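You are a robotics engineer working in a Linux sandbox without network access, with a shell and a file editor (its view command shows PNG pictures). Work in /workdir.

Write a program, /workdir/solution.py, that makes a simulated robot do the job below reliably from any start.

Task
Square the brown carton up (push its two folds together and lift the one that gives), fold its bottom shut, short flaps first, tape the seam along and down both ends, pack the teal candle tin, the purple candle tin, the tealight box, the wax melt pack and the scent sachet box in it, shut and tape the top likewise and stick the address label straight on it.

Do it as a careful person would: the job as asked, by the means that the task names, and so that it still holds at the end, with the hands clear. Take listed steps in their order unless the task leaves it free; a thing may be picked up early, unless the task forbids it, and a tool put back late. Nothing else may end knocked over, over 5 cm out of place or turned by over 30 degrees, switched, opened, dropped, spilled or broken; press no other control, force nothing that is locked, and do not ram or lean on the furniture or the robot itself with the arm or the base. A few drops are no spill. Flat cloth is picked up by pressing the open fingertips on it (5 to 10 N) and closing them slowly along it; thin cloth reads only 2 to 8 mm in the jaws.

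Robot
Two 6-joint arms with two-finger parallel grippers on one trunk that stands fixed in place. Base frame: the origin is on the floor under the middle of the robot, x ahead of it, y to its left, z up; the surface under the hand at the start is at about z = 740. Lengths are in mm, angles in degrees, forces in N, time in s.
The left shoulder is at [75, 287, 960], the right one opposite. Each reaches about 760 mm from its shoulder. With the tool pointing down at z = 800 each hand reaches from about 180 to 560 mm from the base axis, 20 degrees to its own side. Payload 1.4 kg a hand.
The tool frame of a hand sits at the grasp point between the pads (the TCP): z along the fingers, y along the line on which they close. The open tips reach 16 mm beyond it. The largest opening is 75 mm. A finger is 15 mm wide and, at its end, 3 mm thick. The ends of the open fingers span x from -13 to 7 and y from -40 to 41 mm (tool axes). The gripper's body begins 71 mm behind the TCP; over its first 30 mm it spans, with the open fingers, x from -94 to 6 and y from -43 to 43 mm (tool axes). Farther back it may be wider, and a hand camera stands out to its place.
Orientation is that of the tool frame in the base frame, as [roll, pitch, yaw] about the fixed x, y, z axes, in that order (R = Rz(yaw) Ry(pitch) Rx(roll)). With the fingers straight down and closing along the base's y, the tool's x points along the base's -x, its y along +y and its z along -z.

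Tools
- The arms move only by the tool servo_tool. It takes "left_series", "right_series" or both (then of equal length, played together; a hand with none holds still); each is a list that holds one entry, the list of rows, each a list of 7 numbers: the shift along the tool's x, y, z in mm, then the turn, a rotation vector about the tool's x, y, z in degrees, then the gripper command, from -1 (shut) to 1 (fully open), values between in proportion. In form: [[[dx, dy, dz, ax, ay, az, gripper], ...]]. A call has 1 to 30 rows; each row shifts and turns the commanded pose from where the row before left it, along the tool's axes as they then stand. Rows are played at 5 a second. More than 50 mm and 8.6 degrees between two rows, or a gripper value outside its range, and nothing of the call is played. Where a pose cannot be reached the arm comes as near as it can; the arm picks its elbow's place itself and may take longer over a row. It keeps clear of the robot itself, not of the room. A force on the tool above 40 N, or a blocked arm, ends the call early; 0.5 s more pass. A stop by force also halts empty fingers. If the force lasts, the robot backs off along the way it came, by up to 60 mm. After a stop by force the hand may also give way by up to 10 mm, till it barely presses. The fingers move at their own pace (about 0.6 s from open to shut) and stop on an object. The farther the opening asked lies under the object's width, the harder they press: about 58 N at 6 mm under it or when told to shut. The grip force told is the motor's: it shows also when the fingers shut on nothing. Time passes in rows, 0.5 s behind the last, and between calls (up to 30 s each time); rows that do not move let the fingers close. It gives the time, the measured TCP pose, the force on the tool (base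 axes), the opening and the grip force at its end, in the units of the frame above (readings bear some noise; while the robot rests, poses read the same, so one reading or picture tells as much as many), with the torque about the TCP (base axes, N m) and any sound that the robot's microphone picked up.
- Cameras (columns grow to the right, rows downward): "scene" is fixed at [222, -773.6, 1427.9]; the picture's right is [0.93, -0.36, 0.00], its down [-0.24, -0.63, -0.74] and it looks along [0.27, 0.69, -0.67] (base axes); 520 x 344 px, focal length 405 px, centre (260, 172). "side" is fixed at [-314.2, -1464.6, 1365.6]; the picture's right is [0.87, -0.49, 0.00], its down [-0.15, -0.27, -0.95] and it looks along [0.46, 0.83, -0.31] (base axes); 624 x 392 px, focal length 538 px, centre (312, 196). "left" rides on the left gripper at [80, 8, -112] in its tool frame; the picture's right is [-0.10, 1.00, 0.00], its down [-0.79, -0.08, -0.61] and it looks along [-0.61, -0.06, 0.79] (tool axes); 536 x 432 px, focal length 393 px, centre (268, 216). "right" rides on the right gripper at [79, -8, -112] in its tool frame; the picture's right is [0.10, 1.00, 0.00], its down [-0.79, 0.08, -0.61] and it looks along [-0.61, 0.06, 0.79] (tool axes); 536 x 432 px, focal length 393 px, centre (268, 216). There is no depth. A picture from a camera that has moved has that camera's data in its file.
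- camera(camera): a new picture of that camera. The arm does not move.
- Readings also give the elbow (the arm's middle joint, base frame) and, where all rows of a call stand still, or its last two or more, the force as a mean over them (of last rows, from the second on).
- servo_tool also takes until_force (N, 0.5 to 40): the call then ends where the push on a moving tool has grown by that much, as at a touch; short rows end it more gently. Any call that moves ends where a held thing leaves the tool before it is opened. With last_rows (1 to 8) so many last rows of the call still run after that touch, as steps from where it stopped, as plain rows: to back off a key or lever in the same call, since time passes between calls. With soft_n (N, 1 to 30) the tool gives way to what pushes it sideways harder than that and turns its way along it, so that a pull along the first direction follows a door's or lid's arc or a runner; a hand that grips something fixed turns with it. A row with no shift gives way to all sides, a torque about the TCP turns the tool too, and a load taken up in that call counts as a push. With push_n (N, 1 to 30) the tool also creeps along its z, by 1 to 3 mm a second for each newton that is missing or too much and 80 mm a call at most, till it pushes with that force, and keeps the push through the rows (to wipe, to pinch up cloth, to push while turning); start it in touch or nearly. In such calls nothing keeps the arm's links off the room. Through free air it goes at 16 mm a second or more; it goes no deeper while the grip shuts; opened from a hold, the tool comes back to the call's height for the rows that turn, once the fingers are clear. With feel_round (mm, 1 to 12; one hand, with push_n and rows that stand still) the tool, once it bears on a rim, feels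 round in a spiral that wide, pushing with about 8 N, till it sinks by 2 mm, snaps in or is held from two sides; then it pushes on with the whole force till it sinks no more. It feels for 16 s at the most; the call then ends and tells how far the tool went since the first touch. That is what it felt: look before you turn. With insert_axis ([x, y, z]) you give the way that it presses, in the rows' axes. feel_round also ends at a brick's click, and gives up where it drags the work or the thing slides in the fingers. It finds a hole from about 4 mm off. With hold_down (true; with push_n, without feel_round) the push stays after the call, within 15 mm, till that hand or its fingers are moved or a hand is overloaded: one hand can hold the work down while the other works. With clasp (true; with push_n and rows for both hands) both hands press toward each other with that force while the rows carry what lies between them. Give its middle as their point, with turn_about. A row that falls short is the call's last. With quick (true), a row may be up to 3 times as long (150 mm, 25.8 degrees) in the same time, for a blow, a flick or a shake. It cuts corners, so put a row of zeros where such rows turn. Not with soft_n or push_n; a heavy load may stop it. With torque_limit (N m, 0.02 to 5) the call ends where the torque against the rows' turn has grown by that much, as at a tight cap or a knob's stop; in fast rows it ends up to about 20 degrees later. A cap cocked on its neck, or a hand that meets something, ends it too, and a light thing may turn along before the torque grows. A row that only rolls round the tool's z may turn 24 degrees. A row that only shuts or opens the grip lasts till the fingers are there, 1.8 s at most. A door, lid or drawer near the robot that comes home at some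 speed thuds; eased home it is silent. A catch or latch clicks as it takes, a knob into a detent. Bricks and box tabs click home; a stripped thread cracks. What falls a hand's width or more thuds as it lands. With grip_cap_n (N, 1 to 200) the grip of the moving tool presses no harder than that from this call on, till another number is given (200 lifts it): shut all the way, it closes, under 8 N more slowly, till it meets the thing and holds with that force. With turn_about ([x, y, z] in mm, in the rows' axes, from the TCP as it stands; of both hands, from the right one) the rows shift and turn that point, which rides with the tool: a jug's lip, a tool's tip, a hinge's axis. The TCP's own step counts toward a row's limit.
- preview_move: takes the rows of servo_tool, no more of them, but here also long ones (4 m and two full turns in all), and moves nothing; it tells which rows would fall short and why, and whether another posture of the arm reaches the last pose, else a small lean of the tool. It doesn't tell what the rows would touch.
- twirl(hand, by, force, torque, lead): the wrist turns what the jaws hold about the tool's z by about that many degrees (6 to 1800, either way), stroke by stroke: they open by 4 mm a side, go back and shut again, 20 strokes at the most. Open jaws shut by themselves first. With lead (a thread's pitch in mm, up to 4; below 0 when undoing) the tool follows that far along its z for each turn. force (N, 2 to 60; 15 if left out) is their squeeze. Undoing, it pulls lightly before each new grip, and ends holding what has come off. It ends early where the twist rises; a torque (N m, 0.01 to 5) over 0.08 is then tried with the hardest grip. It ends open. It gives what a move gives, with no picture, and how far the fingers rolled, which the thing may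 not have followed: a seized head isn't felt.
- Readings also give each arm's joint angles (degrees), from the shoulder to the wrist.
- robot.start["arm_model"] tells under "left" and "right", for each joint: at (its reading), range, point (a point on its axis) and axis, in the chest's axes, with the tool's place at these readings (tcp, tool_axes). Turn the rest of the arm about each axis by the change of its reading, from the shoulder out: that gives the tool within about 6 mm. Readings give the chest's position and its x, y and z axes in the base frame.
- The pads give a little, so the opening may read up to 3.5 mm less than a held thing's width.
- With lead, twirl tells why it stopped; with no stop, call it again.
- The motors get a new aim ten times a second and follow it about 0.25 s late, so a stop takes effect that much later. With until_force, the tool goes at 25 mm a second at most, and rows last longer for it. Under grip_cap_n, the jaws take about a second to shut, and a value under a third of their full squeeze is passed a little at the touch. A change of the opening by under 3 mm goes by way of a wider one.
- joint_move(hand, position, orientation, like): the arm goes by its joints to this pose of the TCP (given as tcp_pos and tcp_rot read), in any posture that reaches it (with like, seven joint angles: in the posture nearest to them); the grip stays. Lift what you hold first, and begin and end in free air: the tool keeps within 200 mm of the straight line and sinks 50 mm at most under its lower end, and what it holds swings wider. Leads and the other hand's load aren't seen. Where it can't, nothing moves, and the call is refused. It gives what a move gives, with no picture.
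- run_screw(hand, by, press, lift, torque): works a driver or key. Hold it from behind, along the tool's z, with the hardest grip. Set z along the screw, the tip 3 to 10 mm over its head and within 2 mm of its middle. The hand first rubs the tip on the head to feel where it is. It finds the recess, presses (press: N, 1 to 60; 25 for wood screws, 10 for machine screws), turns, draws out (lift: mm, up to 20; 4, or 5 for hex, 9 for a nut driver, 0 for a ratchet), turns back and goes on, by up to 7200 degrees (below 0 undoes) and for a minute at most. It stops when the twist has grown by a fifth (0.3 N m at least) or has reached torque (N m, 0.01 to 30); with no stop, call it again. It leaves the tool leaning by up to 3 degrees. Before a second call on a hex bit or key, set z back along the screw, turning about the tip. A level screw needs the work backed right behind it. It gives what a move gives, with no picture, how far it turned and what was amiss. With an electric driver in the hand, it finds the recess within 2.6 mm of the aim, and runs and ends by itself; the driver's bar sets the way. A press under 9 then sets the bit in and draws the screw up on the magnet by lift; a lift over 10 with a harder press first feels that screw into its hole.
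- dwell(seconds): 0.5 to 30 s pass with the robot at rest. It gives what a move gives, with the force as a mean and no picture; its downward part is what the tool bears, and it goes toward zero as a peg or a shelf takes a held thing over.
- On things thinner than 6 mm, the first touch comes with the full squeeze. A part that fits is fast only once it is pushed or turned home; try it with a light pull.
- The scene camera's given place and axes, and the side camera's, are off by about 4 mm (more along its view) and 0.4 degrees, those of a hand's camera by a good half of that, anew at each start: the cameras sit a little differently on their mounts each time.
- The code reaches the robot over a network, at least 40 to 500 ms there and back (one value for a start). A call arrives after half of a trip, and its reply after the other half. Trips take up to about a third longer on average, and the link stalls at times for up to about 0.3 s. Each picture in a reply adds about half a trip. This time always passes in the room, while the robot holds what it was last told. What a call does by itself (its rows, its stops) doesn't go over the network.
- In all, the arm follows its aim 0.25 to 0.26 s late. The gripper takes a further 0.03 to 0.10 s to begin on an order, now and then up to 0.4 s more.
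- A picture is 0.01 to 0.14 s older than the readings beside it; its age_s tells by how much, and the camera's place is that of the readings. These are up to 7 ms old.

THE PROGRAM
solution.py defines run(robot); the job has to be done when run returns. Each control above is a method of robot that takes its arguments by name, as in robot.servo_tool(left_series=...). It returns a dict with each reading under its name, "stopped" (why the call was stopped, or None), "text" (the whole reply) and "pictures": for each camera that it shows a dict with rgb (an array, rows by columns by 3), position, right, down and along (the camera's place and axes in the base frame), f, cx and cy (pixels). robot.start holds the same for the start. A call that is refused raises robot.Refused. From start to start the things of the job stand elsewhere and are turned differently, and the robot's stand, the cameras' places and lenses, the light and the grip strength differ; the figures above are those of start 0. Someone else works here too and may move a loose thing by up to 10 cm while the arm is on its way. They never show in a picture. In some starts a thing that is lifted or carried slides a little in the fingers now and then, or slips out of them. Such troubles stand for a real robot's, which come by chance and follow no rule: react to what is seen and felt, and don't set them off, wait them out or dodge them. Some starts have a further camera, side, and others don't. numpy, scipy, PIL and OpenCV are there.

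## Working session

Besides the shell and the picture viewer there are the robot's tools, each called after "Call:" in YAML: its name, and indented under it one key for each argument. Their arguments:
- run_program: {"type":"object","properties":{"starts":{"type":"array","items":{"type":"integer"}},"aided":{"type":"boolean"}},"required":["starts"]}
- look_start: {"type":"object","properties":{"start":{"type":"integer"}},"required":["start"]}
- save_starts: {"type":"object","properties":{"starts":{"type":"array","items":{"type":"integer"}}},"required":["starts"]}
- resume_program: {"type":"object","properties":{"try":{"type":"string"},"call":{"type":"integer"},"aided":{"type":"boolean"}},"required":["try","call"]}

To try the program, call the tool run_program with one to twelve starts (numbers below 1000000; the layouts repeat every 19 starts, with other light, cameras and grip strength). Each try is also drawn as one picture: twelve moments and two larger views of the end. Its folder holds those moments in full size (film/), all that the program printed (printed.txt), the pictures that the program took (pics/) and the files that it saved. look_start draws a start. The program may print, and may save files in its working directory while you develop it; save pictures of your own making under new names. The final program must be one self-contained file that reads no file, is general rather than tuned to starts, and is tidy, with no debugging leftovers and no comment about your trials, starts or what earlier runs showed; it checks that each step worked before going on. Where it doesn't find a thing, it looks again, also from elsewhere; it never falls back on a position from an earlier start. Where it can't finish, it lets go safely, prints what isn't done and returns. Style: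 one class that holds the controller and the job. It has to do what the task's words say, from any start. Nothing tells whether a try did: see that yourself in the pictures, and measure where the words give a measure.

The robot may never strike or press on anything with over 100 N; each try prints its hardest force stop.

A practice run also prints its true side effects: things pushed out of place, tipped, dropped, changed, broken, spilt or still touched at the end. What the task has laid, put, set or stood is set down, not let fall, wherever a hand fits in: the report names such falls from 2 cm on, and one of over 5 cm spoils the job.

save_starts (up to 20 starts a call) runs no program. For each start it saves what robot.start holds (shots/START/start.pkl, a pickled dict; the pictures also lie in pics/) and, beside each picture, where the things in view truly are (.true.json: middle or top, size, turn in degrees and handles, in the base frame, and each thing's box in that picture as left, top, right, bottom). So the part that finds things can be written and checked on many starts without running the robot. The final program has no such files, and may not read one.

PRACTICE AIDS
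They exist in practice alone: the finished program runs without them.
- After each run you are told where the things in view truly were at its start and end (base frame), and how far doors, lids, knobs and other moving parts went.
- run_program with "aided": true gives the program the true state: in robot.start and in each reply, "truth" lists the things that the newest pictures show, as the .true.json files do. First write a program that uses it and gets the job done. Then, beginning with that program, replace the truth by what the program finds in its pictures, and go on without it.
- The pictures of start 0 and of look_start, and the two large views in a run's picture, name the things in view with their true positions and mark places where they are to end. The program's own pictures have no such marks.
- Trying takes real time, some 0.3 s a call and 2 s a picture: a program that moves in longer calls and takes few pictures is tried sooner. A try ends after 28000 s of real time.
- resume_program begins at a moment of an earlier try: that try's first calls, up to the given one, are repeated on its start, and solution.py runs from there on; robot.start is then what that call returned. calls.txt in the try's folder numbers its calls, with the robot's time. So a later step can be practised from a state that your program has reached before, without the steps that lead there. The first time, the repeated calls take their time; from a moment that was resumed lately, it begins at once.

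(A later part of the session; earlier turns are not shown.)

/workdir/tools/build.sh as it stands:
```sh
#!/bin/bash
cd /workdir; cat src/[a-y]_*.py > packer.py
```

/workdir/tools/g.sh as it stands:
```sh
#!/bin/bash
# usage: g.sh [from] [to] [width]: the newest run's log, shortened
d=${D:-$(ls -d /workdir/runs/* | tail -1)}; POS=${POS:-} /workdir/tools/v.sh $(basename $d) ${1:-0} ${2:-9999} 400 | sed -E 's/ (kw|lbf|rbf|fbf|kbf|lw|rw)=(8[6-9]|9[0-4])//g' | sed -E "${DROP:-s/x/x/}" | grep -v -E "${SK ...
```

```bash
cd /workdir; cat tools/f.sh tools/w.sh tools/ed.py; for s in 12 4 0; do echo == $s; grep -n "##### shut \|##### tape " runs/102_start$s/log.txt | cut -c1-60; awk '/##### shut /{f=1} /##### tape /{f=0} f' runs/102_start$s/log.txt | grep -E "roll |sound|taped|STOP" | tail -32 | sed -E 's/ R\[[^]]*\]\[[^]]*\]//; s/ [lrfk][a-z]+=-?[0-9]+//g' | cut -c1-170; done
```

```text
#!/bin/bash
# usage: f.sh run_startS from to [width]: log lines without tracebacks, plans and quiet spots
D=/workdir/runs/$1 /workdir/tools/g.sh ${2:-0} ${3:-9999} ${4:-160} | grep -v -E '^ *(File|raise|self|step|~|\^|lambda|return|path|numbers|form|skew|try:|p=|\(|for |if )' | grep -v -E 'plan [a-z_]+ (1.00|0.[6-9])|spot .*moved \(-?[0-5] -?[0-5] -?[0-2]\) (0.[89]|1.0)' | sed 's/ kw=178//'
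#!/bin/bash
cd /workdir; tools/build.sh; export OMP_NUM_THREADS=1; A=(); B=(); k=0; for s in "$@"; do if ((k++%2)); then B+=($s); else A+=($s); fi; done
python tools/whole.py ${A[@]} > view/w1.txt 2>&1 & python tools/whole.py ${B[@]} > view/w2.txt 2>&1; wait
cat view/w1.txt view/w2.txt | grep -v -E '^ *$|^ +[~^]+$' | sed 's/fake: out of range/OOR/' | uniq -w 8 | cut -c1-220
def sub(f,a,b,n=1):
    f='/workdir/src/'+f.removesuffix('.py')+'.py'; s=open(f).read(); assert s.count(a)==n,(f,a,s.count(a)); open(f,'w').write(s.replace(a,b))
def cut(f,a,b,new):
    "replaces from a up to (not including) b; b None: to the end"
    f='/workdir/src/'+f.removesuffix('.py')+'.py'; s=open(f).read(); assert s.count(a)==1,(f,a,s.count(a)); i=s.index(a); j=len(s) if b is None else s.index(b,i+1); open(f,'w').write(s[:i]+new+s[j:])
== 12
49:##### shut call 204 t 439.3 wall ser:20/162/38s cam:3/0/2
106:##### tape call 304 t 641.9 wall ser:87/577/341s cam:11/
253 roll [119.1  -6.    0.   -2.3] [118.  -0.  -7.] [ 2.2  1.3 -6.2]  L(357 -115 920)(2 -0 17) R(499 -273 1085)(2 -1 -6) C(335 -209 866)y-54t90 G(496 -305 1053)t90
254 roll [119.1  -2.    0.   -2.3] [118.   0.  -2.] [ 2.  -0.8 -4.7]  L(357 -115 920)(0 0 17) R(499 -273 1090)(1 -2 -5) C(335 -209 866)y-54t90 G(496 -305 1057)t90
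255 roll [119.1   2.    0.   -2.3] [117.   1.   2.] [ 1.2  0.3 -4.7]  L(357 -115 920)(0 -0 17) R(499 -272 1094)(1 -1 -5) C(335 -209 866)y-54t90 G(496 -304 1061)t90
256 roll [119.1   6.    0.   -2.3] [111.   0.   7.] [ 0.8 -0.6 -4.5]  L(357 -115 920)(-0 0 17) R(496 -270 1098)(0 -1 -4) C(335 -209 866)y-54t90 G(493 -301 1065)t90
257 roll [119.1  10.    0.   -2.3] [106.  -0.  12.] [ 1.4 -0.8 -3.9]  L(357 -115 920)(1 -1 17) R(495 -269 1102)(0 -2 -4) C(335 -209 866)y-54t90 G(491 -299 1069)t90
258 roll [119.1  14.    0.   -2.3] [96. -4. 14.] [-0.7 -0.5 -5.3]  L(357 -115 920)(-0 -1 17) R(492 -266 1103)(-1 0 -5) C(335 -209 866)y-54t90 G(486 -295 1069)t90
259 roll [96.1 14.3  3.   0.   6. ] [89. -3. 11.] [ 1.8 -0.3  2.8] rip L(357 -115 920)(1 -0 17) R(478 -245 1104)(1 -2 3) C(335 -209 866)y-54t90 G(475 -277 1073)t89
260 roll [45.  11.1 12.   0.   6.5] [47. -1. 10.] [2.1 0.6 3. ] rip, rip L(357 -115 920)(0 0 17) R(435 -184 1106)(2 -1 3) C(335 -209 866)y-54t90 G(437 -219 1079)t90
264 roll [25.   9.8 23.5  0.   6.5] [27.  2.  8.] [0.7 0.2 1. ] rip L(414 -93 914)(0 -0 24) R(404 -138 1100)(1 -0 1) C(334 -209 866)y-54t90 G(410 -177 1080)t90
265 roll [ 0.   8.2 35.   0.   6.5] [3. 1. 7.] [0.3 0.1 3.7] rip L(414 -93 914)(-0 1 24) R(368 -91 1088)(0 -0 4) C(334 -209 866)y-54t90 G(377 -134 1074)t90
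266 roll [-22.5   7.2  46.5   0.    6.5] [-19.   1.   7.] [0.5 0.6 2.9] rip L(414 -93 914)(-0 0 23) R(337 -48 1070)(1 0 3) C(334 -209 866)y-54t90 G(349 -93 1063)t90
267 roll [-45.    6.5  58.    0.    6.5] [-43.   2.   5.] [0.8 0.1 3.2] rip, rip L(414 -93 914)(-1 0 24) R(307 -7 1046)(1 -1 3) C(334 -209 866)y-54t90 G(321 -52 1046)t90
268 roll [-65.    5.1  63.    0.    6.5] [-61.   1.   5.] [ 2.8 -1.6  1.1] rip L(414 -93 914)(-0 1 24) R(289 16 1034)(0 -3 1) C(334 -209 866)y-54t90 G(304 -29 1037)t90
269 roll [-85.    5.2  68.    0.    6.5] [-82.   2.   5.] [ 1.3 -1.6  3.8] rip L(414 -93 914)(0 0 24) R(272 40 1021)(-0 -2 4) C(334 -209 866)y-54t90 G(287 -4 1028)t90
270 roll [-95.    4.6  68.    0.    6.5] [-92.   3.   5.] [ 3.2 -1.4  1.5] rip L(414 -93 914)(-0 0 23) R(267 48 1022)(1 -3 2) C(334 -209 866)y-54t90 G(282 4 1028)t91
271 roll [-100.     4.6   68.     0.     6.5] [-97.   2.   5.] [ 1.1 -0.5  2.6]  L(414 -93 914)(-1 1 24) R(263 52 1022)(0 -1 3) C(334 -209 866)y-54t90 G(278 8 1028)t91
272 roll [-105.     4.6   68.     0.     6.5] [-102.    1.    5.] [ 2.8 -1.3  1.9]  L(414 -93 914)(-1 1 23) R(259 55 1022)(1 -3 2) C(334 -209 866)y-54t90 G(274 11 1028)t9
273 roll [-110.     4.6   68.     0.     6.5] [-120.    6.   -9.] [ 0.5 -0.9 -3.1]  L(414 -93 914)(-1 1 24) R(253 65 1018)(-0 -1 -3) C(334 -209 866)y-54t90 G(267 23 1020)
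274 roll [-120.1  -15.4   68.     0.5] [-119.   -1.  -15.] [ 1.2 -1.2 -3.8]  L(414 -93 914)(-0 1 23) R(247 68 1002)(-0 -2 -4) C(334 -209 866)y-54t90 G(262 25 1007)t91
275 roll [-120.1  -20.4   68.     5.5] [-116.   -2.  -16.] [-5.3 -0.5 -1.4] rip L(414 -93 914)(-0 0 22) R(248 66 998)(-4 4 -1) C(334 -209 866)y-54t90 G(261 26 1004)t90
276 roll [-115.8  -40.4   68.     5.5] [-112.   -1.  -32.] [-5.6 -1.5 -2.5] rip L(417 -94 914)(1 1 22) R(249 64 981)(-4 4 -2) C(339 -212 866)y-54t90 G(263 24 987)t91
277 roll [-112.   -60.4   68.     5.5] [-112.    2.  -55.] [-8.5 -0.1 -2. ] rip L(417 -94 914)(-0 0 23) R(251 62 961)(-5 7 -2) C(339 -212 866)y-54t90 G(265 22 967)t92
278 roll [-112.   -80.4   68.     5.5] [-112.    2.  -75.] [-7.5 -0.7 -1.1]  L(417 -94 914)(0 1 24) R(251 63 941)(-5 6 -1) C(339 -212 866)y-53t90 G(266 23 947)t92
279 roll [-112.1  -80.4   56.     6.3] [-109.    1.  -72.] [-8.1  2.5 -3.8]  L(418 -95 914)(-0 -0 22) R(265 43 970)(-3 8 -4) C(343 -215 866)y-52t90 G(279 3 968)t91
280 roll [-112.1  -80.4   50.     6.3] [-109.    1.  -72.] [-8.2 -0.5 -3.5]  L(418 -95 914)(-1 0 21) R(274 31 984)(-5 6 -4) C(343 -215 866)y-52t90 G(287 -8 978)t92
281 roll [-112.1  -80.4   44.     6.3] [-109.    1.  -73.] [-7.8  1.6 -2.9]  L(418 -95 914)(0 -1 23) R(282 19 993)(-3 7 -3) C(343 -216 866)y-52t90 G(295 -19 983)t91
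282 roll [-112.1  -80.4   38.     6.3] [-111.    3.  -70.] [-9.9 -0.5 -1.1]  L(419 -95 914)(1 -0 22) R(290 8 1006)(-6 8 -1) C(343 -216 866)y-52t90 G(301 -29 992)t92
283 roll [-112.1  -80.4   32.     6.3] [-117.    9.  -65.] [-12.9   0.1   2.5]  L(419 -95 914)(-1 0 22) R(300 -3 1021)(-8 10 2) C(344 -215 866)y-52t90 G(309 -37 1002)t94
284 roll [-112.1  -80.4   26.     6.3] [-120.   15.  -58.] [-12.2   0.    2.8]  L(419 -95 914)(-0 1 22) R(311 -16 1035)(-7 10 3) C(344 -215 866)y-52t90 G(319 -48 1012)t95
285 roll [-112.1  -80.4   20.     6.3] [-120.   22.  -49.] [-7.4 -2.3  3.8]  L(419 -95 914)(-0 0 22) R(323 -31 1047)(-6 5 4) C(345 -215 866)y-52t90 G(330 -60 1021)t97
287 taped L(415 -96 957)(-1 0 -2) R(255 40 998)(0 -1 -4) C(344 -216 866)y-52t90 G(269 0 985)t90
  sound 289 snap
== 4
56:##### shut call 273 t 522.7 wall ser:16/67/23s cam:1/0/1s
132:##### tape call 423 t 812.1 wall ser:124/763/406s cam:21
370 roll [115.2   6.    0.   -2.3] [112.   0.   5.] [ 1.9  0.7 -4.8]  L(371 -119 919)(0 -0 16) R(512 -268 1097)(2 -1 -5) C(341 -201 866)y-54t90 G(509 -295 1059)t88
371 roll [115.2  10.    0.   -2.3] [110.   0.   9.] [ 1.5 -0.5 -4.9]  L(371 -119 919)(0 -0 16) R(511 -267 1101)(0 -2 -5) C(341 -201 866)y-54t90 G(508 -293 1063)t89
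372 roll [115.2  14.    0.   -2.3] [106.   1.  14.] [ 1.  -0.8 -5. ]  L(371 -119 919)(-0 -0 16) R(511 -266 1105)(-0 -1 -5) C(341 -201 866)y-54t90 G(507 -291 1067)t88
373 roll [115.2  18.    0.   -2.3] [99. -0. 18.] [ 0.9 -0.3 -5.1]  L(371 -119 919)(1 -1 16) R(508 -263 1108)(0 -1 -5) C(341 -201 866)y-54t90 G(504 -287 1069)t88
374 roll [98.8 17.7  3.   0.   6. ] [92. -2. 16.] [0.7 0.2 3.9] rip L(371 -119 919)(1 0 16) R(495 -246 1109)(1 -0 4) C(341 -201 866)y-54t90 G(492 -273 1073)t88
375 roll [45.  15.9 12.   0.   6.5] [48. -0. 14.] [1.6 0.7 3. ] rip L(371 -119 919)(-0 0 17) R(451 -184 1110)(2 -1 3) C(341 -201 866)y-54t90 G(451 -216 1079)t89
379 roll [25.  14.4 23.5  0.   6.5] [29.  0. 13.] [0.1 1.4 2.1] rip L(448 -124 914)(-2 1 24) R(419 -139 1104)(1 1 2) C(341 -201 866)y-54t90 G(423 -175 1080)t89
380 roll [ 0.  12.9 35.   0.   6.5] [ 2. -0. 11.] [-0.  -0.9  3.1] rip, rip L(448 -124 914)(-1 1 24) R(383 -91 1092)(-1 -0 3) C(341 -201 866)y-54t90 G(390 -132 1075)t89
381 roll [-22.5  10.9  46.5   0.    6.5] [-18.   0.   9.] [ 0.5 -1.1  3.1] rip L(448 -124 914)(-2 2 24) R(352 -48 1072)(-1 -1 3) C(341 -201 866)y-54t90 G(361 -92 1063)t89
382 roll [-45.    9.4  58.    0.    6.5] [-40.   2.   8.] [ 1.7 -1.1  2.2] rip L(448 -124 914)(-2 1 23) R(324 -8 1048)(0 -2 2) C(341 -201 866)y-54t90 G(334 -53 1047)t90
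383 roll [-65.    8.3  63.    0.    6.5] [-59.  -0.   8.] [ 2.8 -2.2  1.5] rip L(448 -124 914)(-2 2 23) R(304 14 1034)(-0 -4 2) C(341 -201 866)y-54t90 G(315 -30 1037)t90
384 roll [-85.    7.6  68.    0.    6.5] [-78.   0.   7.] [ 1.8 -1.9  2.6] rip L(448 -124 914)(-2 1 24) R(288 38 1020)(-0 -3 3) C(341 -201 866)y-54t90 G(299 -6 1026)t90
385 roll [-95.    7.4  68.    0.    6.5] [-91.   2.   8.] [ 2.1 -1.3  1.1] rip L(448 -124 914)(-1 2 23) R(280 48 1022)(0 -2 1) C(341 -201 866)y-54t90 G(292 4 1027)t90
386 roll [-100.     7.4   68.     0.     6.5] [-96.   2.   8.] [ 2.5 -2.   1.8]  L(448 -124 914)(-1 0 23) R(277 52 1022)(-0 -3 2) C(341 -201 866)y-54t90 G(289 8 1027)t90
387 roll [-105.     7.4   68.     0.     6.5] [-101.    2.    8.] [ 3.2 -1.7  1.7] rip L(448 -124 914)(-2 2 24) R(274 55 1022)(0 -4 2) C(341 -201 866)y-54t90 G(285 12 102
388 roll [-110.     7.4   68.     0.     6.5] [-106.    1.    8.] [ 3.4 -1.6  1.8]  L(448 -124 914)(-1 1 23) R(271 59 1022)(1 -4 2) C(341 -201 866)y-54t90 G(282 16 1027)t
389 roll [-115.     7.4   68.     0.     6.5] [-112.    1.    8.] [2.5 0.  0.9]  L(448 -124 914)(-2 1 23) R(267 64 1022)(2 -2 1) C(341 -201 866)y-54t90 G(278 21 1027)t90
390 roll [-120.     7.4   68.     0.     6.5] [-132.    4.  -12.] [ 0.7 -1.  -3.3]  L(448 -124 914)(-1 2 24) R(261 72 1017)(-0 -1 -3) C(342 -201 866)y-54t90 G(272 30 1017
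391 roll [-131.9  -12.6   68.     0.5] [-128.   -2.  -12.] [ 1.1 -1.2 -4.2]  L(448 -124 914)(-2 3 23) R(256 75 1002)(-0 -2 -4) C(342 -201 866)y-54t90 G(267 33 1007)t90
392 roll [-131.9  -17.6   68.     5.5] [-123.   -5.  -12.] [-5.5  0.4 -2.8] rip L(448 -124 914)(-1 0 22) R(257 73 998)(-3 5 -3) C(342 -201 866)y-54t90 G(265 32 1003)t90
393 roll [-123.2  -37.6   68.     5.5] [-120.    4.  -30.] [-8.  -0.3 -0.5] rip L(449 -124 914)(0 -1 22) R(262 72 982)(-5 6 -0) C(344 -201 866)y-53t90 G(270 33 987)t91
394 roll [-120.4  -57.6   68.     5.5] [-120.    4.  -51.] [-8.9 -0.6 -0.3] rip L(449 -124 914)(-1 1 21) R(262 71 964)(-6 7 -0) C(344 -201 866)y-53t90 G(271 31 968)t91
395 roll [-120.1  -77.6   68.     5.5] [-120.    3.  -72.] [-9.1  0.3  1.4]  L(450 -124 914)(-0 -1 22) R(261 69 943)(-5 8 1) C(344 -202 866)y-53t90 G(270 30 947)t91
396 roll [-119.6  -77.6   56.     6.3] [-120.    2.  -73.] [-8.7  2.5 -3.1]  L(450 -124 914)(-1 0 23) R(275 49 972)(-3 8 -3) C(344 -203 866)y-53t90 G(284 10 967)t91
397 roll [-119.6  -77.6   50.     6.3] [-119.    2.  -72.] [-7.6  2.1 -3.7]  L(450 -124 914)(-1 1 23) R(283 37 986)(-3 7 -4) C(343 -204 866)y-53t90 G(291 -1 976)t91
398 roll [-119.6  -77.6   44.     6.3] [-119.    0.  -73.] [-8.2  2.8 -3.6]  L(450 -124 914)(-1 0 23) R(292 23 996)(-3 8 -4) C(343 -204 866)y-53t90 G(299 -13 983)t91
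399 roll [-119.6  -77.6   38.     6.3] [-116.    3.  -68.] [-11.3   0.3  -0.4]  L(453 -126 914)(0 -1 22) R(301 12 1008)(-6 9 -0) C(349 -208 866)y-51t90 G(308 -23 992)t91
400 roll [-119.6  -77.6   32.     6.3] [-122.    9.  -63.] [-11.    0.7   0.3]  L(453 -126 914)(1 0 22) R(310 1 1023)(-6 9 0) C(349 -208 866)y-51t90 G(316 -32 1001)t92
401 roll [-119.6  -77.6   26.     6.3] [-125.   14.  -56.] [-13.7  -0.9   4.4]  L(453 -126 914)(1 -1 22) R(320 -12 1036)(-9 10 4) C(349 -209 866)y-51t90 G(325 -41 1011)t9
402 roll [-119.6  -77.6   20.     6.3] [-128.   21.  -49.] [-11.7  -0.4   3.9]  L(453 -126 914)(1 -0 23) R(332 -26 1047)(-7 9 4) C(350 -208 866)y-51t90 G(335 -52 1019)t95
404 taped L(449 -124 958)(-1 1 -2) R(264 43 995)(-1 -2 -4) C(349 -209 866)y-51t90 G(273 2 982)t89
  sound 407 snap
== 0
55:##### shut call 242 t 455.4 wall ser:14/53/20s cam:1/0/0s
109:##### tape call 340 t 630.7 wall ser:85/536/324s cam:11/
289 roll [113.3 -21.    0.   -5.5] [112.   0. -21.] [ 5.5  0.2 -6.4] rip L(360 -111 918)(-2 0 17) R(497 -265 1072)(4 -4 -6) C(330 -197 867)y-54t90 G(496 -293 1040)t90
290 roll [116.3 -21.    0.   -2.3] [114.  -1. -20.] [ 0.5 -1.4 -4.5]  L(360 -111 918)(0 -2 15) R(497 -268 1072)(-1 -1 -4) C(330 -197 867)y-54t90 G(496 -295 1041)t90
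291 roll [116.3 -10.    0.   -2.3] [114.   1.  -9.] [ 2.1 -0.8 -5.8]  L(360 -111 918)(-1 -1 15) R(499 -268 1083)(1 -2 -6) C(330 -197 867)y-54t90 G(497 -294 1052)t90
292 roll [116.3  -6.    0.   -2.3] [115.  -0.  -6.] [ 2.3 -0.9 -6.1]  L(360 -111 918)(-2 -2 15) R(498 -269 1086)(1 -2 -6) C(330 -197 867)y-54t90 G(497 -295 1054)t90
293 roll [116.3  -2.    0.   -2.3] [114.   0.  -2.] [ 2.9  0.5 -5.4]  L(360 -112 918)(-0 -2 15) R(499 -268 1090)(2 -2 -5) C(330 -197 867)y-54t90 G(497 -294 1058)t90
294 roll [116.3   2.    0.   -2.3] [111.   1.   4.] [ 1.8 -0.4 -4.2]  L(360 -112 918)(1 -2 14) R(498 -266 1095)(1 -2 -4) C(330 -198 866)y-54t90 G(496 -291 1064)t90
295 roll [116.3   6.    0.   -2.3] [109.   0.   7.] [ 1.3  0.6 -4. ]  L(360 -112 918)(1 -2 14) R(497 -265 1099)(1 -1 -4) C(330 -198 866)y-54t90 G(495 -290 1066)t90
296 roll [116.3  10.    0.   -2.3] [97. -2. 11.] [ 1.1  1.3 -2.5]  L(360 -112 918)(0 -2 14) R(493 -262 1101)(2 -0 -2) C(330 -198 866)y-54t90 G(490 -284 1068)t90
297 roll [97.  11.2  3.   0.   6. ] [89. -2.  9.] [2.2 0.6 3.5] rip L(360 -112 918)(1 -2 14) R(480 -243 1102)(2 -1 4) C(330 -198 866)y-54t90 G(477 -269 1072)t89
298 roll [45.   9.2 12.   0.   6.5] [46. -1.  9.] [1.4 1.3 2.2] rip L(360 -112 918)(0 -2 15) R(435 -182 1105)(2 -0 2) C(330 -198 866)y-54t90 G(437 -212 1079)t90
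302 roll [25.   8.7 23.5  0.   6.5] [26. -1.  8.] [1.5 0.9 2.8] rip, rip L(425 -98 913)(0 -1 23) R(401 -138 1100)(2 -1 3) C(330 -198 866)y-54t90 G(406 -173 1080)t90
303 roll [ 0.   7.9 35.   0.   6.5] [ 2. -1.  7.] [ 1.  -0.9  2.4] rip L(425 -98 913)(0 0 22) R(367 -90 1088)(-0 -1 2) C(330 -198 866)y-54t90 G(375 -129 1075)t90
304 roll [-22.5   7.3  46.5   0.    6.5] [-20.  -1.   7.] [1.1 0.3 3.5] rip L(425 -98 913)(-1 1 22) R(335 -47 1070)(1 -1 4) C(330 -198 866)y-54t90 G(346 -88 1064)t90
305 roll [-45.    6.8  58.    0.    6.5] [-44.   0.   6.] [0.8 0.3 1.7] rip, rip L(425 -98 913)(-0 1 22) R(305 -7 1046)(1 -0 2) C(330 -198 866)y-54t90 G(318 -47 1047)t90
306 roll [-65.    6.1  63.    0.    6.5] [-63.   1.   6.] [ 2.  -2.6  1.3] rip L(425 -98 913)(-0 1 22) R(287 18 1034)(-1 -3 1) C(330 -198 866)y-54t90 G(300 -22 1038)t90
307 roll [-85.    6.2  68.    0.    6.5] [-82.   1.   6.] [ 2.  -1.7  2.3] rip L(425 -98 913)(-0 0 23) R(270 40 1022)(-0 -3 2) C(330 -198 866)y-54t90 G(284 1 1029)t90
308 roll [-95.    6.   68.    0.    6.5] [-93.   3.   6.] [ 2.8 -1.2  0.8]  L(425 -98 913)(-1 0 23) R(265 49 1023)(1 -3 1) C(330 -198 866)y-54t90 G(278 10 1029)t90
309 roll [-100.     6.    68.     0.     6.5] [-99.   2.   6.] [1.8 0.6 1.4] rip L(425 -98 913)(-1 -0 22) R(260 53 1023)(2 -1 1) C(330 -198 866)y-54t90 G(274 14 1029)t90
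310 roll [-105.     6.    68.     0.     6.5] [-105.    2.    6.] [ 3.  -0.2  1.6]  L(425 -98 913)(-1 0 22) R(256 58 1022)(2 -2 2) C(330 -198 866)y-54t90 G(270 19 1029)t9
311 roll [-110.     6.    68.     0.     6.5] [-109.    2.    6.] [ 2.4 -0.   1.1]  L(425 -98 913)(0 1 22) R(253 61 1022)(1 -2 1) C(330 -198 866)y-54t90 G(267 23 1028)t90
312 roll [-115.     6.    68.     0.     6.5] [-130.    6.  -14.] [ 2.  -0.6 -2.7]  L(425 -98 913)(-1 1 23) R(248 70 1016)(1 -2 -3) C(330 -198 866)y-54t90 G(261 32 1018)t
313 roll [-130.   -14.    68.     0.5] [-128.   -2.  -12.] [ 1.6 -0.2 -4.9]  L(425 -98 913)(-1 0 23) R(239 75 1003)(1 -1 -5) C(330 -198 866)y-54t90 G(253 37 1009)t90
314 roll [-130.   -19.    68.     5.5] [-120.   -6.  -10.] [-3.1  0.  -3.9] rip L(425 -98 913)(-0 1 22) R(241 71 999)(-2 2 -4) C(330 -198 866)y-54t90 G(252 35 1006)t90
315 roll [-120.3  -39.    68.     5.5] [-113.   -1.  -27.] [-5.7 -1.  -2.3] rip L(430 -99 913)(0 0 22) R(247 67 982)(-4 4 -2) C(339 -201 866)y-52t90 G(258 32 990)t90
316 roll [-113.1  -59.    68.     5.5] [-113.    4.  -49.] [-9.2 -0.4 -0.7] rip L(430 -99 913)(-1 0 21) R(250 66 963)(-6 7 -1) C(339 -201 866)y-52t90 G(261 32 970)t91
317 roll [-112.6  -79.    68.     5.5] [-113.    4.  -70.] [-8.5  0.2 -0.8]  L(430 -99 913)(0 -0 21) R(249 65 944)(-5 7 -1) C(339 -201 866)y-52t90 G(261 31 950)t91
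318 roll [-112.6  -79.    56.     6.3] [-113.    3.  -71.] [-9.4  1.8 -3.2]  L(430 -99 913)(-1 0 21) R(263 45 974)(-4 9 -3) C(338 -202 866)y-52t90 G(275 10 971)t92
319 roll [-112.6  -79.    50.     6.3] [-113.    3.  -70.] [-7.5  2.2 -3.6]  L(430 -100 913)(-2 0 22) R(272 33 988)(-3 7 -4) C(338 -203 866)y-52t90 G(283 -1 981)t92
320 roll [-112.6  -79.    44.     6.3] [-113.    3.  -70.] [-8.5  3.6 -3.6]  L(430 -100 913)(-2 0 22) R(280 20 999)(-2 9 -4) C(338 -203 866)y-52t90 G(290 -13 988)t92
  sound 321 snap
321 roll [-112.6  -79.    38.     6.3] [-107.   -1.  -68.] [-10.1  -0.5  -0.4] snap L(433 -101 913)(-0 -2 20) R(289 5 1007)(-6 8 -0) C(346 -210 866)y-49t90 G(298 -28 994)
323 taped L(427 -103 961)(-3 2 -1) R(258 43 998)(-0 -2 -4) C(345 -211 866)y-49t90 G(271 5 988)t89
```

```bash
cd /workdir; for s in 12 4 0 8; do echo == $s; awk '/##### shut2 /{f=1} /##### tape2 /{f=0} f' runs/102_start$s/log.txt | grep -E "roll |sound|taped|STOP|contrast" | tail -14 | sed -E 's/ [LR]\([^)]*\)\([^)]*\)//g; s/ [lrfk][a-z]+=-?[0-9]+//g' | cut -c1-130; done;  for s in 5 8 14 15; do echo == $s; awk '/##### shut /{f=1} /##### tape /{f=0} f' runs/102_start$s/log.txt | grep -E "roll |sound|taped|STOP|contrast" | tail -12 | sed -E 's/ [LR]\([^)]*\)\([^)]*\)//g; s/ [lrfk][a-z]+=-?[0-9]+//g' | cut -c1-130; done
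```

```text
== 12
704 roll [-110.     4.2   68.     0.     6.5] [-108.    2.    4.] [ 0.8 -1.7  2.7]  C(512 -170 792)y-66t90 G(360 2 954)t89 c(-36 3
705 roll [-115.     4.2   68.     0.     6.5] [-132.    7.  -21.] [ 2.8 -2.1 -2.8]  C(512 -170 792)y-66t90 G(357 15 940)t90 c(-36 
706 roll [-132.2  -15.8   68.     0.5] [-129.   -1.  -14.] [ 1.5 -0.3 -4.3]  C(512 -170 792)y-66t90 G(349 23 932)t89 c(-36 34 26)y
707 roll [-132.2  -20.8   68.     5.5] [-119.   -9.  -13.] [-1.4 -1.1 -3.2]  C(512 -170 792)y-66t90 G(347 18 930)t88 c(-36 34 26)y
708 roll [-118.6  -38.1   68.     6.3] [-116.   -1.  -34.] [-6.5 -2.  -2.1] rip C(512 -170 792)y-66t90 G(352 15 913)t89 c(-36 34 2
709 roll [-116.1  -55.4   68.     6.3] [-116.    0.  -52.] [-7.8 -2.5 -2.3] rip C(512 -170 792)y-66t90 G(353 14 896)t89 c(-36 34 2
710 roll [-116.1  -72.8   68.     6.3] [-116.    0.  -71.] [-6.2 -1.5 -2.8] snap, ri C(512 -170 792)y-66t90 G(353 14 877)t89 c(-36
711 roll [-116.2  -72.8   56.     6.3] [-116.    2.  -69.] [-9.3 -1.9 -1.2]  C(512 -170 792)y-66t90 G(364 -7 900)t90 c(-36 34 26)y
712 roll [-116.2  -72.8   50.     6.3] [-116.    3.  -68.] [-9.  -0.  -2.6] rip C(512 -170 792)y-66t90 G(369 -18 909)t90 c(-36 34 
713 roll [-116.2  -72.8   44.     6.3] [-116.    3.  -66.] [-8.3  0.8 -4.4]  C(512 -170 792)y-66t90 G(374 -31 917)t90 c(-36 34 26)
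  sound 714 snap
714 roll [-116.2  -72.8   38.     6.3] [-117.    3.  -65.] [-9.6  2.  -2.3] snap C(512 -170 792)y-66t90 G(380 -43 924)t90 c(-36 34
716 taped C(512 -170 792)y-66t90 G(359 -9 918)t88 c(-36 34 26)y-71t0 c(18 48 25)y1t6 s(-18 22 56)y0t0 t(-60 -30 25)y0t0 w(35 -3 19
735 tape contrast [30 30 30 30 30 30 30 30 30 30 30 30 34] [33 31 30 30 30 29 30] [29 29 28 29 28 27 27] C(512 -170 792)y-66t90 c(
== 4
870 roll [-115.     7.4   68.     0.     6.5] [-114.    1.    8.] [ 2.1 -1.6  1.7]  C(509 -162 792)y-66t90 G(362 6 957)t87 c(-32 4
871 roll [-120.     7.4   68.     0.     6.5] [-137.    5.  -13.] [ 0.5 -1.  -4.1]  C(509 -162 792)y-66t90 G(356 19 945)t88 c(-32 
872 roll [-137.3  -12.6   68.     0.5] [-135.   -3.  -12.] [ 1.9 -1.8 -2.1]  C(509 -163 792)y-66t90 G(349 26 935)t87 c(-32 42 26)y
873 roll [-137.3  -17.6   68.     5.5] [-126.   -7.   -8.] [-2.5  0.8 -2.5] rip C(509 -163 792)y-66t90 G(348 23 934)t87 c(-32 42 2
874 roll [-125.8  -34.9   68.     5.5] [-122.    4.  -15.] [-10.8  -4.4   4.6]  C(509 -163 792)y-66t90 G(352 25 927)t88 c(-32 42 2
875 roll [-122.5  -52.3   68.     6.3] [-122.    3.  -42.] [-7.9 -1.5  0. ] rip C(510 -163 792)y-66t90 G(353 22 902)t87 c(-32 41 2
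876 roll [-122.4  -69.6   68.     6.3] [-122.    3.  -61.] [-6.6 -1.5 -1.4] snap, ri C(510 -163 792)y-66t90 G(353 21 884)t88 c(-32
877 roll [-122.5  -69.6   56.     6.3] [-123.    2.  -61.] [-8.1  2.3 -4.2]  C(510 -163 792)y-66t90 G(363 1 905)t87 c(-32 41 26)y-
878 roll [-122.5  -69.6   50.     6.3] [-123.    2.  -60.] [-9.9  0.2 -2.8]  C(510 -163 792)y-66t90 G(369 -11 914)t88 c(-33 41 26)
879 roll [-122.5  -69.6   44.     6.3] [-123.   -0.  -63.] [-6.1  1.  -4.4]  C(510 -163 792)y-66t90 G(374 -25 918)t87 c(-33 41 26)
  sound 880 snap
880 roll [-122.5  -69.6   38.     6.3] [-123.    0.  -61.] [-9.3  1.5 -2.4] snap C(510 -163 792)y-66t90 G(380 -36 925)t87 c(-33 41
882 taped C(510 -163 792)y-66t90 G(358 -3 921)t86 c(-32 41 26)y-75t2 c(22 48 25)y-5t6 s(-16 20 55)y3t3 t(-39 -11 25)y0t0 w(49 -9 1
902 tape contrast [28 28 28 27 27 27 27 27 27 27 27 27 27] [19 19 19 20 19 19 19] [26 26 26 26 26 26 26] C(510 -163 792)y-66t90 c(
== 0
705 roll [-115.     6.8   68.     0.     6.5] [-111.   -0.    7.] [ 2.6 -2.4  2.9]  C(506 -164 792)y-64t90 G(351 -1 956)t88 c(-38 
706 roll [-120.     6.8   68.     0.     6.5] [-133.    5.  -14.] [ 2.3 -1.4 -3.1]  C(506 -164 792)y-64t90 G(347 12 944)t88 c(-38 
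707 roll [-133.3  -13.2   68.     0.5] [-128.   -2.  -12.] [ 2.1 -0.6 -3.5]  C(506 -164 792)y-64t90 G(340 16 934)t87 c(-38 41 26)y
708 roll [-133.3  -18.2   68.     5.5] [-122.   -6.  -11.] [-3.2 -0.5 -2.3]  C(506 -165 792)y-64t90 G(339 16 932)t87 c(-38 41 26)y
709 roll [-122.5  -35.5   68.     6.3] [-120.    2.  -29.] [-8.5 -0.2 -1. ] rip C(506 -165 792)y-64t90 G(344 15 917)t88 c(-38 41 2
710 roll [-119.9  -52.8   68.     6.3] [-120.    4.  -48.] [-8.9 -0.5 -1. ] rip C(506 -165 792)y-64t90 G(346 15 899)t88 c(-38 42 2
711 roll [-119.5  -70.2   68.     6.3] [-120.    2.  -66.] [-7.   0.5 -0.2] snap, ri C(506 -165 792)y-64t90 G(345 13 881)t88 c(-38
712 roll [-119.7  -70.2   56.     6.3] [-120.    2.  -66.] [-9.2  1.1 -2.2] rip, rip C(506 -165 792)y-64t90 G(354 -7 901)t88 c(-38
713 roll [-119.7  -70.2   50.     6.3] [-120.    2.  -65.] [-7.9  1.2 -4.7]  C(506 -165 792)y-64t90 G(361 -19 911)t88 c(-38 42 26)
714 roll [-119.7  -70.2   44.     6.3] [-120.    2.  -65.] [-7.1  2.  -5.2]  C(506 -165 792)y-64t90 G(367 -32 918)t88 c(-38 42 26)
  sound 715 snap
715 roll [-119.7  -70.2   38.     6.3] [-121.    2.  -64.] [-11.    1.5  -3.6] snap C(506 -165 792)y-64t90 G(373 -43 924)t88 c(-38
717 taped C(506 -165 792)y-64t90 G(351 -12 921)t86 c(-38 42 26)y-48t0 c(16 49 25)y30t5 s(-8 23 56)y1t1 t(-49 -14 25)y-11t0 w(41 -9
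736 tape contrast [27 27 27 27 27 27 27 27 27 27 27 27 27] [19 18 19 19 18 19 20] [27 27 27 26 26 26 26] C(506 -165 792)y-64t90 c(
== 8
784 roll [-115.     8.8   68.     0.     6.5] [-114.    1.    9.] [ 1.9 -0.8  1.8]  C(503 -156 792)y-60t90 G(323 -5 954)t91 c(-17 
785 roll [-120.     8.8   68.     0.     6.5] [-133.    4.   -8.] [ 0.3 -0.5 -3.8]  C(503 -156 792)y-60t90 G(318 5 945)t93 c(-17 2
786 roll [-133.   -11.2   68.     0.5] [-130.   -3.   -9.] [ 2.  -2.2 -1.7]  C(503 -156 792)y-60t90 G(312 9 934)t91 c(-17 23 25)y6
787 roll [-133.   -16.2   68.     5.5] [-126.   -4.   -9.] [-6.2  0.5 -2.2] rip C(503 -156 792)y-60t90 G(312 10 932)t91 c(-17 23 2
788 roll [-126.1  -33.5   68.     5.5] [-124.    3.  -15.] [-12.3  -1.9   2.9]  C(503 -156 792)y-60t90 G(312 12 925)t92 c(-17 23 2
789 roll [-123.6  -50.9   68.     6.3] [-120.   -0.  -40.] [-7.9  0.4 -3.5] rip C(506 -157 792)y-59t90 G(314 6 901)t91 c(-17 23 25
790 roll [-119.5  -68.2   68.     6.3] [-119.    2.  -58.] [-10.9  -1.5   0.5] rip, sna C(506 -157 792)y-59t90 G(316 5 885)t92 c(-
791 roll [-119.1  -68.2   56.     6.3] [-116.    1.  -59.] [-9.8  0.2 -2.8]  C(508 -157 792)y-57t90 G(327 -18 905)t93 c(-17 23 25)
792 roll [-119.1  -68.2   50.     6.3] [-116.    2.  -58.] [-10.5  -1.2  -2.8]  C(508 -157 792)y-57t90 G(333 -30 914)t93 c(-17 23 
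793 roll [-119.1  -68.2   44.     6.3] [-116.    2.  -59.] [-9.4  1.5 -3.5]  C(508 -157 792)y-57t90 G(340 -42 920)t93 c(-17 23 25)
  sound 794 snap
794 roll [-119.1  -68.2   38.     6.3] [-116.    2.  -58.] [-10.8   0.3  -3.6] snap C(508 -157 792)y-57t90 G(347 -54 926)t93 c(-17
796 taped C(508 -157 792)y-57t90 G(323 -18 921)t91 c(-17 23 25)y69t5 c(39 45 26)y49t0 s(-11 30 56)y12t1 t(-60 -30 25)y49t180 w(50 
814 tape contrast [27 26 27 27 27 28 28 27 27 27 28 27 27] [17 17 17 17 17 18 18] [29 25 29 28 28 27 27] C(508 -157 792)y-57t90 c(
== 5
396 roll [-116.8  -56.8   68.     5.5] [-112.    1.  -48.] [-6.5 -0.4 -3.2] rip C(349 -210 866)y-50t90 G(265 23 969)t92
397 roll [-112.4  -76.8   68.     5.5] [-111.    3.  -69.] [-8.8 -2.  -0.5]  C(350 -211 866)y-50t90 G(267 21 949)t93
398 roll [-110.8  -76.8   56.     6.3] [-110.    2.  -69.] [-9.6  1.  -2.4]  C(352 -213 866)y-49t90 G(280 1 968)t93
399 roll [-110.8  -76.8   50.     6.3] [-110.    2.  -70.] [-9.7 -0.6 -2.3]  C(352 -213 866)y-49t90 G(287 -10 977)t93
400 roll [-110.8  -76.8   44.     6.3] [-109.    1.  -70.] [-7.1  0.4 -3.6]  C(352 -214 866)y-49t90 G(294 -23 983)t93
401 roll [-110.8  -76.8   38.     6.3] [-106.    3.  -67.] [-11.3  -0.8  -1.4]  C(358 -217 866)y-47t90 G(303 -35 992)t94
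402 roll [-110.8  -76.8   32.     6.3] [-110.    8.  -62.] [-11.4  -1.2   1.5]  C(362 -218 866)y-46t90 G(311 -45 1000)t96
403 roll [-110.8  -76.8   26.     6.3] [-116.   13.  -57.] [-12.   -1.1   3.5]  C(362 -218 866)y-46t90 G(319 -54 1008)t97
404 roll [-110.8  -76.8   20.     6.3] [-118.   18.  -48.] [-12.3  -3.    5.2]  C(362 -218 866)y-46t90 G(327 -66 1017)t99
406 taped C(356 -217 866)y-46t90 G(270 -7 984)t92
  sound 408 snap
424 tape contrast [31 31 30 30 30 30 30 30 31 31 30 30 31] [31 30 30 30 30 29 28] [33 34 34 34 34 33 34] C(356 -217 866)y-46t90
== 8
380 roll [-123.1  -55.    68.     5.5] [-120.    3.  -49.] [-7.6 -1.4 -0.5] rip C(341 -205 866)y-51t90 G(259 30 964)t92
381 roll [-120.   -75.    68.     5.5] [-120.    5.  -70.] [-9.6 -1.5 -0.6]  C(341 -205 866)y-51t90 G(260 30 945)t92
382 roll [-120.   -75.    56.     6.3] [-117.    2.  -70.] [-9.2  2.5 -3.6]  C(346 -210 866)y-49t90 G(273 8 965)t93
383 roll [-120.   -75.    50.     6.3] [-116.    2.  -69.] [-9.7 -0.  -1.7]  C(346 -210 866)y-49t90 G(281 -3 974)t93
384 roll [-120.   -75.    44.     6.3] [-116.    1.  -70.] [-8.9  1.9 -3. ]  C(346 -210 866)y-49t90 G(289 -16 981)t93
385 roll [-120.   -75.    38.     6.3] [-112.    0.  -69.] [-11.    1.4  -3.3]  C(351 -213 866)y-47t90 G(296 -27 985)t93
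386 roll [-120.   -75.    32.     6.3] [-116.    6.  -64.] [-11.6  -0.    1. ]  C(354 -215 866)y-47t90 G(305 -36 996)t94
387 roll [-120.   -75.    26.     6.3] [-121.   12.  -58.] [-13.1  -1.2   4.4]  C(355 -215 866)y-47t90 G(313 -45 1005)t96
388 roll [-120.   -75.    20.     6.3] [-126.   17.  -51.] [-11.5  -1.5   5.7]  C(355 -215 866)y-47t90 G(321 -54 1012)t97
390 taped C(355 -215 866)y-47t90 G(263 3 978)t91
  sound 392 snap
408 tape contrast [27 27 27 27 28 28 28 28 28 28 28 28 28] [10 10 10  9  9  9  9] [35 31 34 34 34 34 34] C(355 -215 866)y-47t90
== 14
384 roll [-108.   -58.    68.     5.5] [-105.    2.  -54.] [-7.2 -0.6 -2. ] rip C(341 -244 866)y-59t90 G(298 3 965)t91
385 roll [-105.5  -78.    68.     5.5] [-105.    2.  -75.] [-8.1 -1.1 -0.4]  C(341 -244 866)y-59t90 G(298 2 944)t91
386 roll [-105.1  -78.    56.     6.3] [-105.    3.  -75.] [-11.9   0.9  -4.6]  C(342 -245 866)y-58t90 G(310 -19 966)t91
387 roll [-105.1  -78.    50.     6.3] [-106.    2.  -74.] [-9.6  2.1 -4.6]  C(342 -245 866)y-58t90 G(316 -30 975)t91
388 roll [-105.1  -78.    44.     6.3] [-105.    2.  -73.] [-8.8  0.6 -3.4]  C(342 -246 866)y-58t90 G(322 -43 984)t91
389 roll [-105.1  -78.    38.     6.3] [-104.    2.  -70.] [-8.9 -0.6 -1.1]  C(346 -249 866)y-57t90 G(328 -55 992)t91
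390 roll [-105.1  -78.    32.     6.3] [-109.    7.  -66.] [-12.2  -0.4   2.4]  C(349 -250 866)y-56t90 G(336 -66 1001)t92
391 roll [-105.1  -78.    26.     6.3] [-112.   11.  -60.] [-11.6   1.1   4. ]  C(353 -252 866)y-55t90 G(342 -79 1010)t94
392 roll [-105.1  -78.    20.     6.3] [-116.   16.  -54.] [-9.  -1.3  4.5]  C(353 -252 866)y-55t90 G(349 -92 1017)t95
394 taped C(352 -252 866)y-55t90 G(298 -27 983)t89
  sound 397 snap
414 tape contrast [30 30 30 30 30 30 30 30 30 30 30 30 31] [31 30 30 30 30 30 30] [28 30 30 30 29 29 29] C(352 -252 866)y-55t90
== 15
274 roll [-119.4  -58.6   68.     5.5] [-117.    2.  -57.] [-6.4 -1.3 -2.3] rip C(324 -241 866)y-57t90 G(270 1 964)t92
275 roll [-116.7  -78.6   68.     5.5] [-117.    2.  -79.] [-7.8 -1.1 -1.2]  C(324 -241 866)y-57t90 G(270 -1 944)t93
276 roll [-117.   -78.6   56.     6.3] [-114.    3.  -75.] [-9.3 -0.1 -5.1]  C(327 -244 866)y-56t90 G(281 -20 965)t93
277 roll [-117.   -78.6   50.     6.3] [-114.    2.  -73.] [-9.4  1.  -2.4]  C(326 -244 866)y-56t90 G(287 -31 974)t92
278 roll [-117.   -78.6   44.     6.3] [-113.    2.  -71.] [-8.3  1.9 -2.9]  C(326 -244 866)y-56t90 G(294 -44 983)t93
279 roll [-117.   -78.6   38.     6.3] [-110.    1.  -69.] [-10.5  -2.   -0.8]  C(330 -248 866)y-56t90 G(301 -57 990)t92
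280 roll [-117.   -78.6   32.     6.3] [-109.    4.  -66.] [-10.8   0.5   0.4]  C(334 -254 866)y-55t90 G(308 -70 997)t93
281 roll [-117.   -78.6   26.     6.3] [-110.    8.  -62.] [-12.3  -0.1   1.9]  C(339 -258 866)y-54t90 G(317 -82 1004)t94
282 roll [-117.   -78.6   20.     6.3] [-116.   13.  -55.] [-9.2  0.9  3.8]  C(340 -257 866)y-54t90 G(324 -94 1012)t96
284 taped C(339 -258 866)y-54t90 G(271 -24 982)t91
  sound 286 snap
302 tape contrast [30 30 30 30 29 30 30 30 30 30 30 30 32] [34 33 30 30 30 30 30] [31 31 32 32 32 32 32] C(339 -258 866)y-54t90
```

```bash
cd /workdir; for s in 15 5; do echo == $s; awk '/##### scent /{f=1} f' runs/102_start$s/log.txt | head -30 | sed -E 's/ [LR]\([^)]*\)\([^)]*\)//g' | cut -c1-220; done
```

```text
== 15
##### scent call 540 t 1089.1 wall ser:29/201/63s cam:7/0/6s serF:4/10/9s cpu 2s
540 plan folding 0.61 [-29. -58.  63.  -0. -43.  14.  14.  18.  28.] 1.8s
543 spot carton (370 -188 -58) moved (1 -1 0) 0.94 0.78 err (1 -3 1)
  STOP 551 stopped in row 2 (left hand): the force on the tool passed its limit at 42 N (the readings are from after the stop); the commanded pose is now the measured one
  STOP 553 stopped in row 4 (left hand): the force on the tool passed its limit at 41 N (the readings are from after the stop); the commanded pose is now the measured one
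  STOP 554 stopped in row 9 (left hand): the force on the tool passed its limit at 41 N (the readings are from after the stop); the commanded pose is now the measured one
  STOP 556 stopped in row 4 (left hand): the force on the tool passed its limit at 40 N (the readings are from after the stop); the commanded pose is now the measured one
  STOP 557 stopped in row 10 (left hand): the force on the tool passed its limit at 43 N (the readings are from after the stop); the commanded pose is now the measured one
  STOP 559 stopped in row 4 (right hand): the arm was blocked (hand on something outside); the commanded pose is now the measured one
  STOP 560 stopped in row 12 (right hand): the force on the tool passed its limit at 41 N (the readings are from after the stop); the commanded pose is now the measured one
  STOP 562 stopped in row 4 (right hand): the force on the tool passed its limit at 41 N (the readings are from after the stop); the commanded pose is now the measured one
  STOP 563 stopped in row 13 (right hand): the force on the tool passed its limit at 45 N (the readings are from after the stop); the commanded pose is now the measured one
  STOP 564 stopped in row 13 (right hand): the arm was blocked (hand on something outside); the commanded pose is now the measured one
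  STOP 565 stopped in row 13 (right hand): the arm was blocked (hand on something outside); the commanded pose is now the measured one
  STOP 566 stopped in row 13 (right hand): the force on the tool passed its limit at 44 N (the readings are from after the stop); the commanded pose is now the measured one
  STOP 567 stopped in row 14 (right hand): the force on the tool passed its limit at 45 N (the readings are from after the stop); the commanded pose is now the measured one
  STOP 568 stopped in row 14 (right hand): the force on the tool passed its limit at 43 N (the readings are from after the stop); the commanded pose is now the measured one
568 held [[22.0, 42.9, 0.0, 0.0, 0.0, 0.0, 0.0, 0.0], [22.4, 34.8, 0.0, 0.0, 0.0, 0.0, 0.0, 0.0]] C(428 -155 792)y-48t90 c(-12 45 30)y76t87 c(40 47 26)y-89t0 fbf=90 ftf=5 kbf=90 lbf=90 lw=89 rw=89 s(-24 3 40)y12t88 t(-52
  STOP 570 stopped in row 12 (right hand): the force on the tool passed its limit at 44 N (the readings are from after the stop); the commanded pose is now the measured one
570 let go C(419 -154 792)y-49t90 c(-12 46 30)y75t87 c(40 47 26)y-90t0 fbf=90 ftf=5 kbf=90 lbf=90 lw=89 rw=89 s(-25 3 40)y11t88 t(-54 -36 25)y-9t0 w(46 -10 19)y-1t0
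570 plan folding 1.00 [ 48. -21.   3. -20. -17.   8.  21.  11.   1.] 0.4s
587 held [[7.0, 17.4, 18.6, 19.7, 19.0, 13.6, 15.6, 17.2]] C(431 -148 792)y-52t90 c(-11 46 30)y76t87 c(40 48 26)y-90t0 fbf=90 ftf=5 kbf=90 ktf=84 kw=91 lbf=90 lw=89 s(-25 3 39)y8t89 t(-52 -36 25)y-9t0 w(47 -10 19)y-1t0
589 let go C(431 -148 792)y-52t90 c(-11 46 30)y76t87 c(40 48 26)y-90t0 fbf=90 ftf=5 kbf=90 ktf=50 kw=91 lbf=90 lw=89 s(-24 1 39)y8t89 t(-53 -36 25)y-8t0 w(47 -10 19)y-1t0
590 let go C(452 -169 792)y-56t90 c(-12 45 30)y76t87 c(40 47 26)y-90t0 ftf=5 kbf=90 ktf=49 kw=91 lbf=90 lw=89 s(-24 2 39)y6t90 t(-52 -36 25)y-9t0 w(47 -10 19)y-1t0
##### near2 call 590 t 1221.4 wall ser:47/322/140s cam:1/0/1s dwe:2/115/26s cpu 3s
590 plan folding 0.97 [-15.   1.  22. -46.  81.  57.  -8.  19.  41.] 0.5s
594 spot carton (389 -215 -57) moved (18 -27 1) 0.86 0.83 err (-0 -3 -1)
594 plan folding 1.00 [ -7.  17.  17. -60. -51. -25.  60.  52.  -2.] 0.4s
597 spot carton (390 -217 -57) moved (2 -2 -0) 0.88 0.87 err (2 -4 -1)
609 held [[3.4, 8.2, 5.4, 9.0, 10.2, 10.6, 10.5, 9.2]] C(449 -172 792)y-57t90 c(-12 44 30)y81t87 c(39 47 26)y-89t0 fbf=90 ftf=87 kbf=90 ktf=49 kw=91 lw=89 s(-25 1 39)y6t90 t(-52 -36 25)y-8t0 w(46 -10 19)y0t0
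== 5
##### scent call 675 t 1553.8 wall ser:39/336/114s cam:9/0/11s serF:4/10/10s cpu 3s
675 plan folding 0.61 [-28. -62.  62.  -0. -52.  12.  14.  14.  33.] 1.8s
678 spot carton (372 -154 -60) moved (2 -1 2) 0.86 0.70 err (0 -4 1)
  STOP 690 stopped in row 2 (right hand): the force on the tool passed its limit at 46 N (the readings are from after the stop); the commanded pose is now the measured one
  STOP 693 stopped in row 2 (right hand): the force on the tool passed its limit at 45 N (the readings are from after the stop); the commanded pose is now the measured one
  STOP 694 stopped in row 3 (right hand): the force on the tool passed its limit at 52 N (the readings are from after the stop); the commanded pose is now the measured one
  STOP 695 stopped in row 3 (right hand): the force on the tool passed its limit at 46 N (the readings are from after the stop); the commanded pose is now the measured one
695 held [[15.4, 14.6, 11.5, 14.6, 14.2, 12.8, 13.5, 0.0], [7.1, 3.3, 3.0, 2.4, 2.8, 19.0, 39.2, 0.0]] C(438 -109 792)y-61t90 c(-49 48 26)y49t0 c(4 47 22)y8t0 fbf=90 kbf=90 ltf=73 lw=88 rbf=90 rtf=118 rw=88 s(-22 27 55)y
697 let go C(438 -110 792)y-60t90 c(-53 49 26)y48t0 c(1 47 22)y7t0 fbf=90 kw=92 lbf=90 ltf=72 lw=88 rtf=72 s(-25 27 55)y2t3 t(-40 0 25)y-3t0 w(61 49 38)y2t26
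697 plan folding 1.00 [ 59. -23.  14. -11.   9.   3.  34.  16.   4.] 0.4s
  STOP 707 stopped in row 1 (right hand): the force on the tool passed its limit at 46 N (the readings are from after the stop); the commanded pose is now the measured one
  STOP 710 stopped in row 2 (right hand): the force on the tool passed its limit at 43 N (the readings are from after the stop); the commanded pose is now the measured one
  STOP 712 stopped in row 1 (right hand): the force on the tool passed its limit at 42 N (the readings are from after the stop); the commanded pose is now the measured one
  STOP 713 stopped in row 6 (right hand): the force on the tool passed its limit at 44 N (the readings are from after the stop); the commanded pose is now the measured one
  STOP 714 stopped in row 6 (right hand): the force on the tool passed its limit at 44 N (the readings are from after the stop); the commanded pose is now the measured one
  STOP 716 stopped in row 2 (right hand): the force on the tool passed its limit at 49 N (the readings are from after the stop); the commanded pose is now the measured one
  STOP 717 stopped in row 7 (right hand): the force on the tool passed its limit at 45 N (the readings are from after the stop); the commanded pose is now the measured one
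  STOP 718 stopped in row 8 (right hand): the force on the tool passed its limit at 41 N (the readings are from after the stop); the commanded pose is now the measured one
  STOP 719 stopped in row 9 (right hand): the force on the tool passed its limit at 44 N (the readings are from after the stop); the commanded pose is now the measured one
  STOP 721 stopped in row 4 (right hand): the arm was blocked (hand on something outside); the commanded pose is now the measured one
721 held [[9.9, 9.7, 26.4, 35.4, 0.0, 27.7, 0.0, 0.0]] C(460 -95 792)y-62t90 c(-0 47 22)y8t0 c(-55 46 26)y45t0 fbf=90 kw=90 lbf=90 ltf=72 lw=90 rtf=72 s(-28 24 56)y0t3 t(-45 -3 25)y-5t0 w(59 51 38)y1t26
723 let go C(446 -116 792)y-63t90 c(-0 46 22)y8t0 c(-54 46 26)y45t0 fbf=90 kw=90 lbf=90 ltf=64 lw=90 rtf=72 s(-28 23 55)y0t3 t(-44 -3 25)y-6t0 w(59 50 38)y1t26
723 plan folding 1.00 [ 60.   3.  14. -16. -35.   7.  18.  10.   8.] 0.4s
  STOP 741 stopped in row 2 (right hand): the force on the tool passed its limit at 53 N (the readings are from after the stop); the commanded pose is now the measured one
743 held [[4.6, 7.1, 14.0, 27.3, 20.8, 27.4, 33.7, 50.5]] C(492 -86 792)y-60t90 c(-1 47 22)y8t0 c(-54 46 26)y46t0 fbf=90 ftf=5 kbf=90 ktf=7 kw=90 lbf=90 ltf=65 lw=90 s(-28 24 55)y1t3 t(-45 -3 25)y-5t0 w(59 50 38)y0t26
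745 let go C(491 -87 792)y-60t90 c(-1 47 22)y9t0 c(-54 46 26)y46t0 fbf=90 ftf=5 kw=90 lbf=90 ltf=64 lw=90 rtf=72 s(-27 24 56)y1t3 t(-43 -3 25)y-4t0 w(60 51 38)y1t26
746 let go C(452 -97 792)y-47t90 c(-2 47 22)y8t0 c(-55 47 26)y46t0 kbf=90 kw=90 lbf=90 ltf=42 lw=90 rtf=72 s(-28 25 55)y1t3 t(-44 -2 25)y-5t0 w(58 51 38)y0t26
##### near2 call 746 t 1719.6 wall ser:67/278/171s cam:1/0/1s dwe:3/118/29s cpu 3s
746 plan folding 1.00 [-24. -67.  60. -15. -50. -25.  40.  62. -14.] 0.5s
749 spot carton FAILED
```

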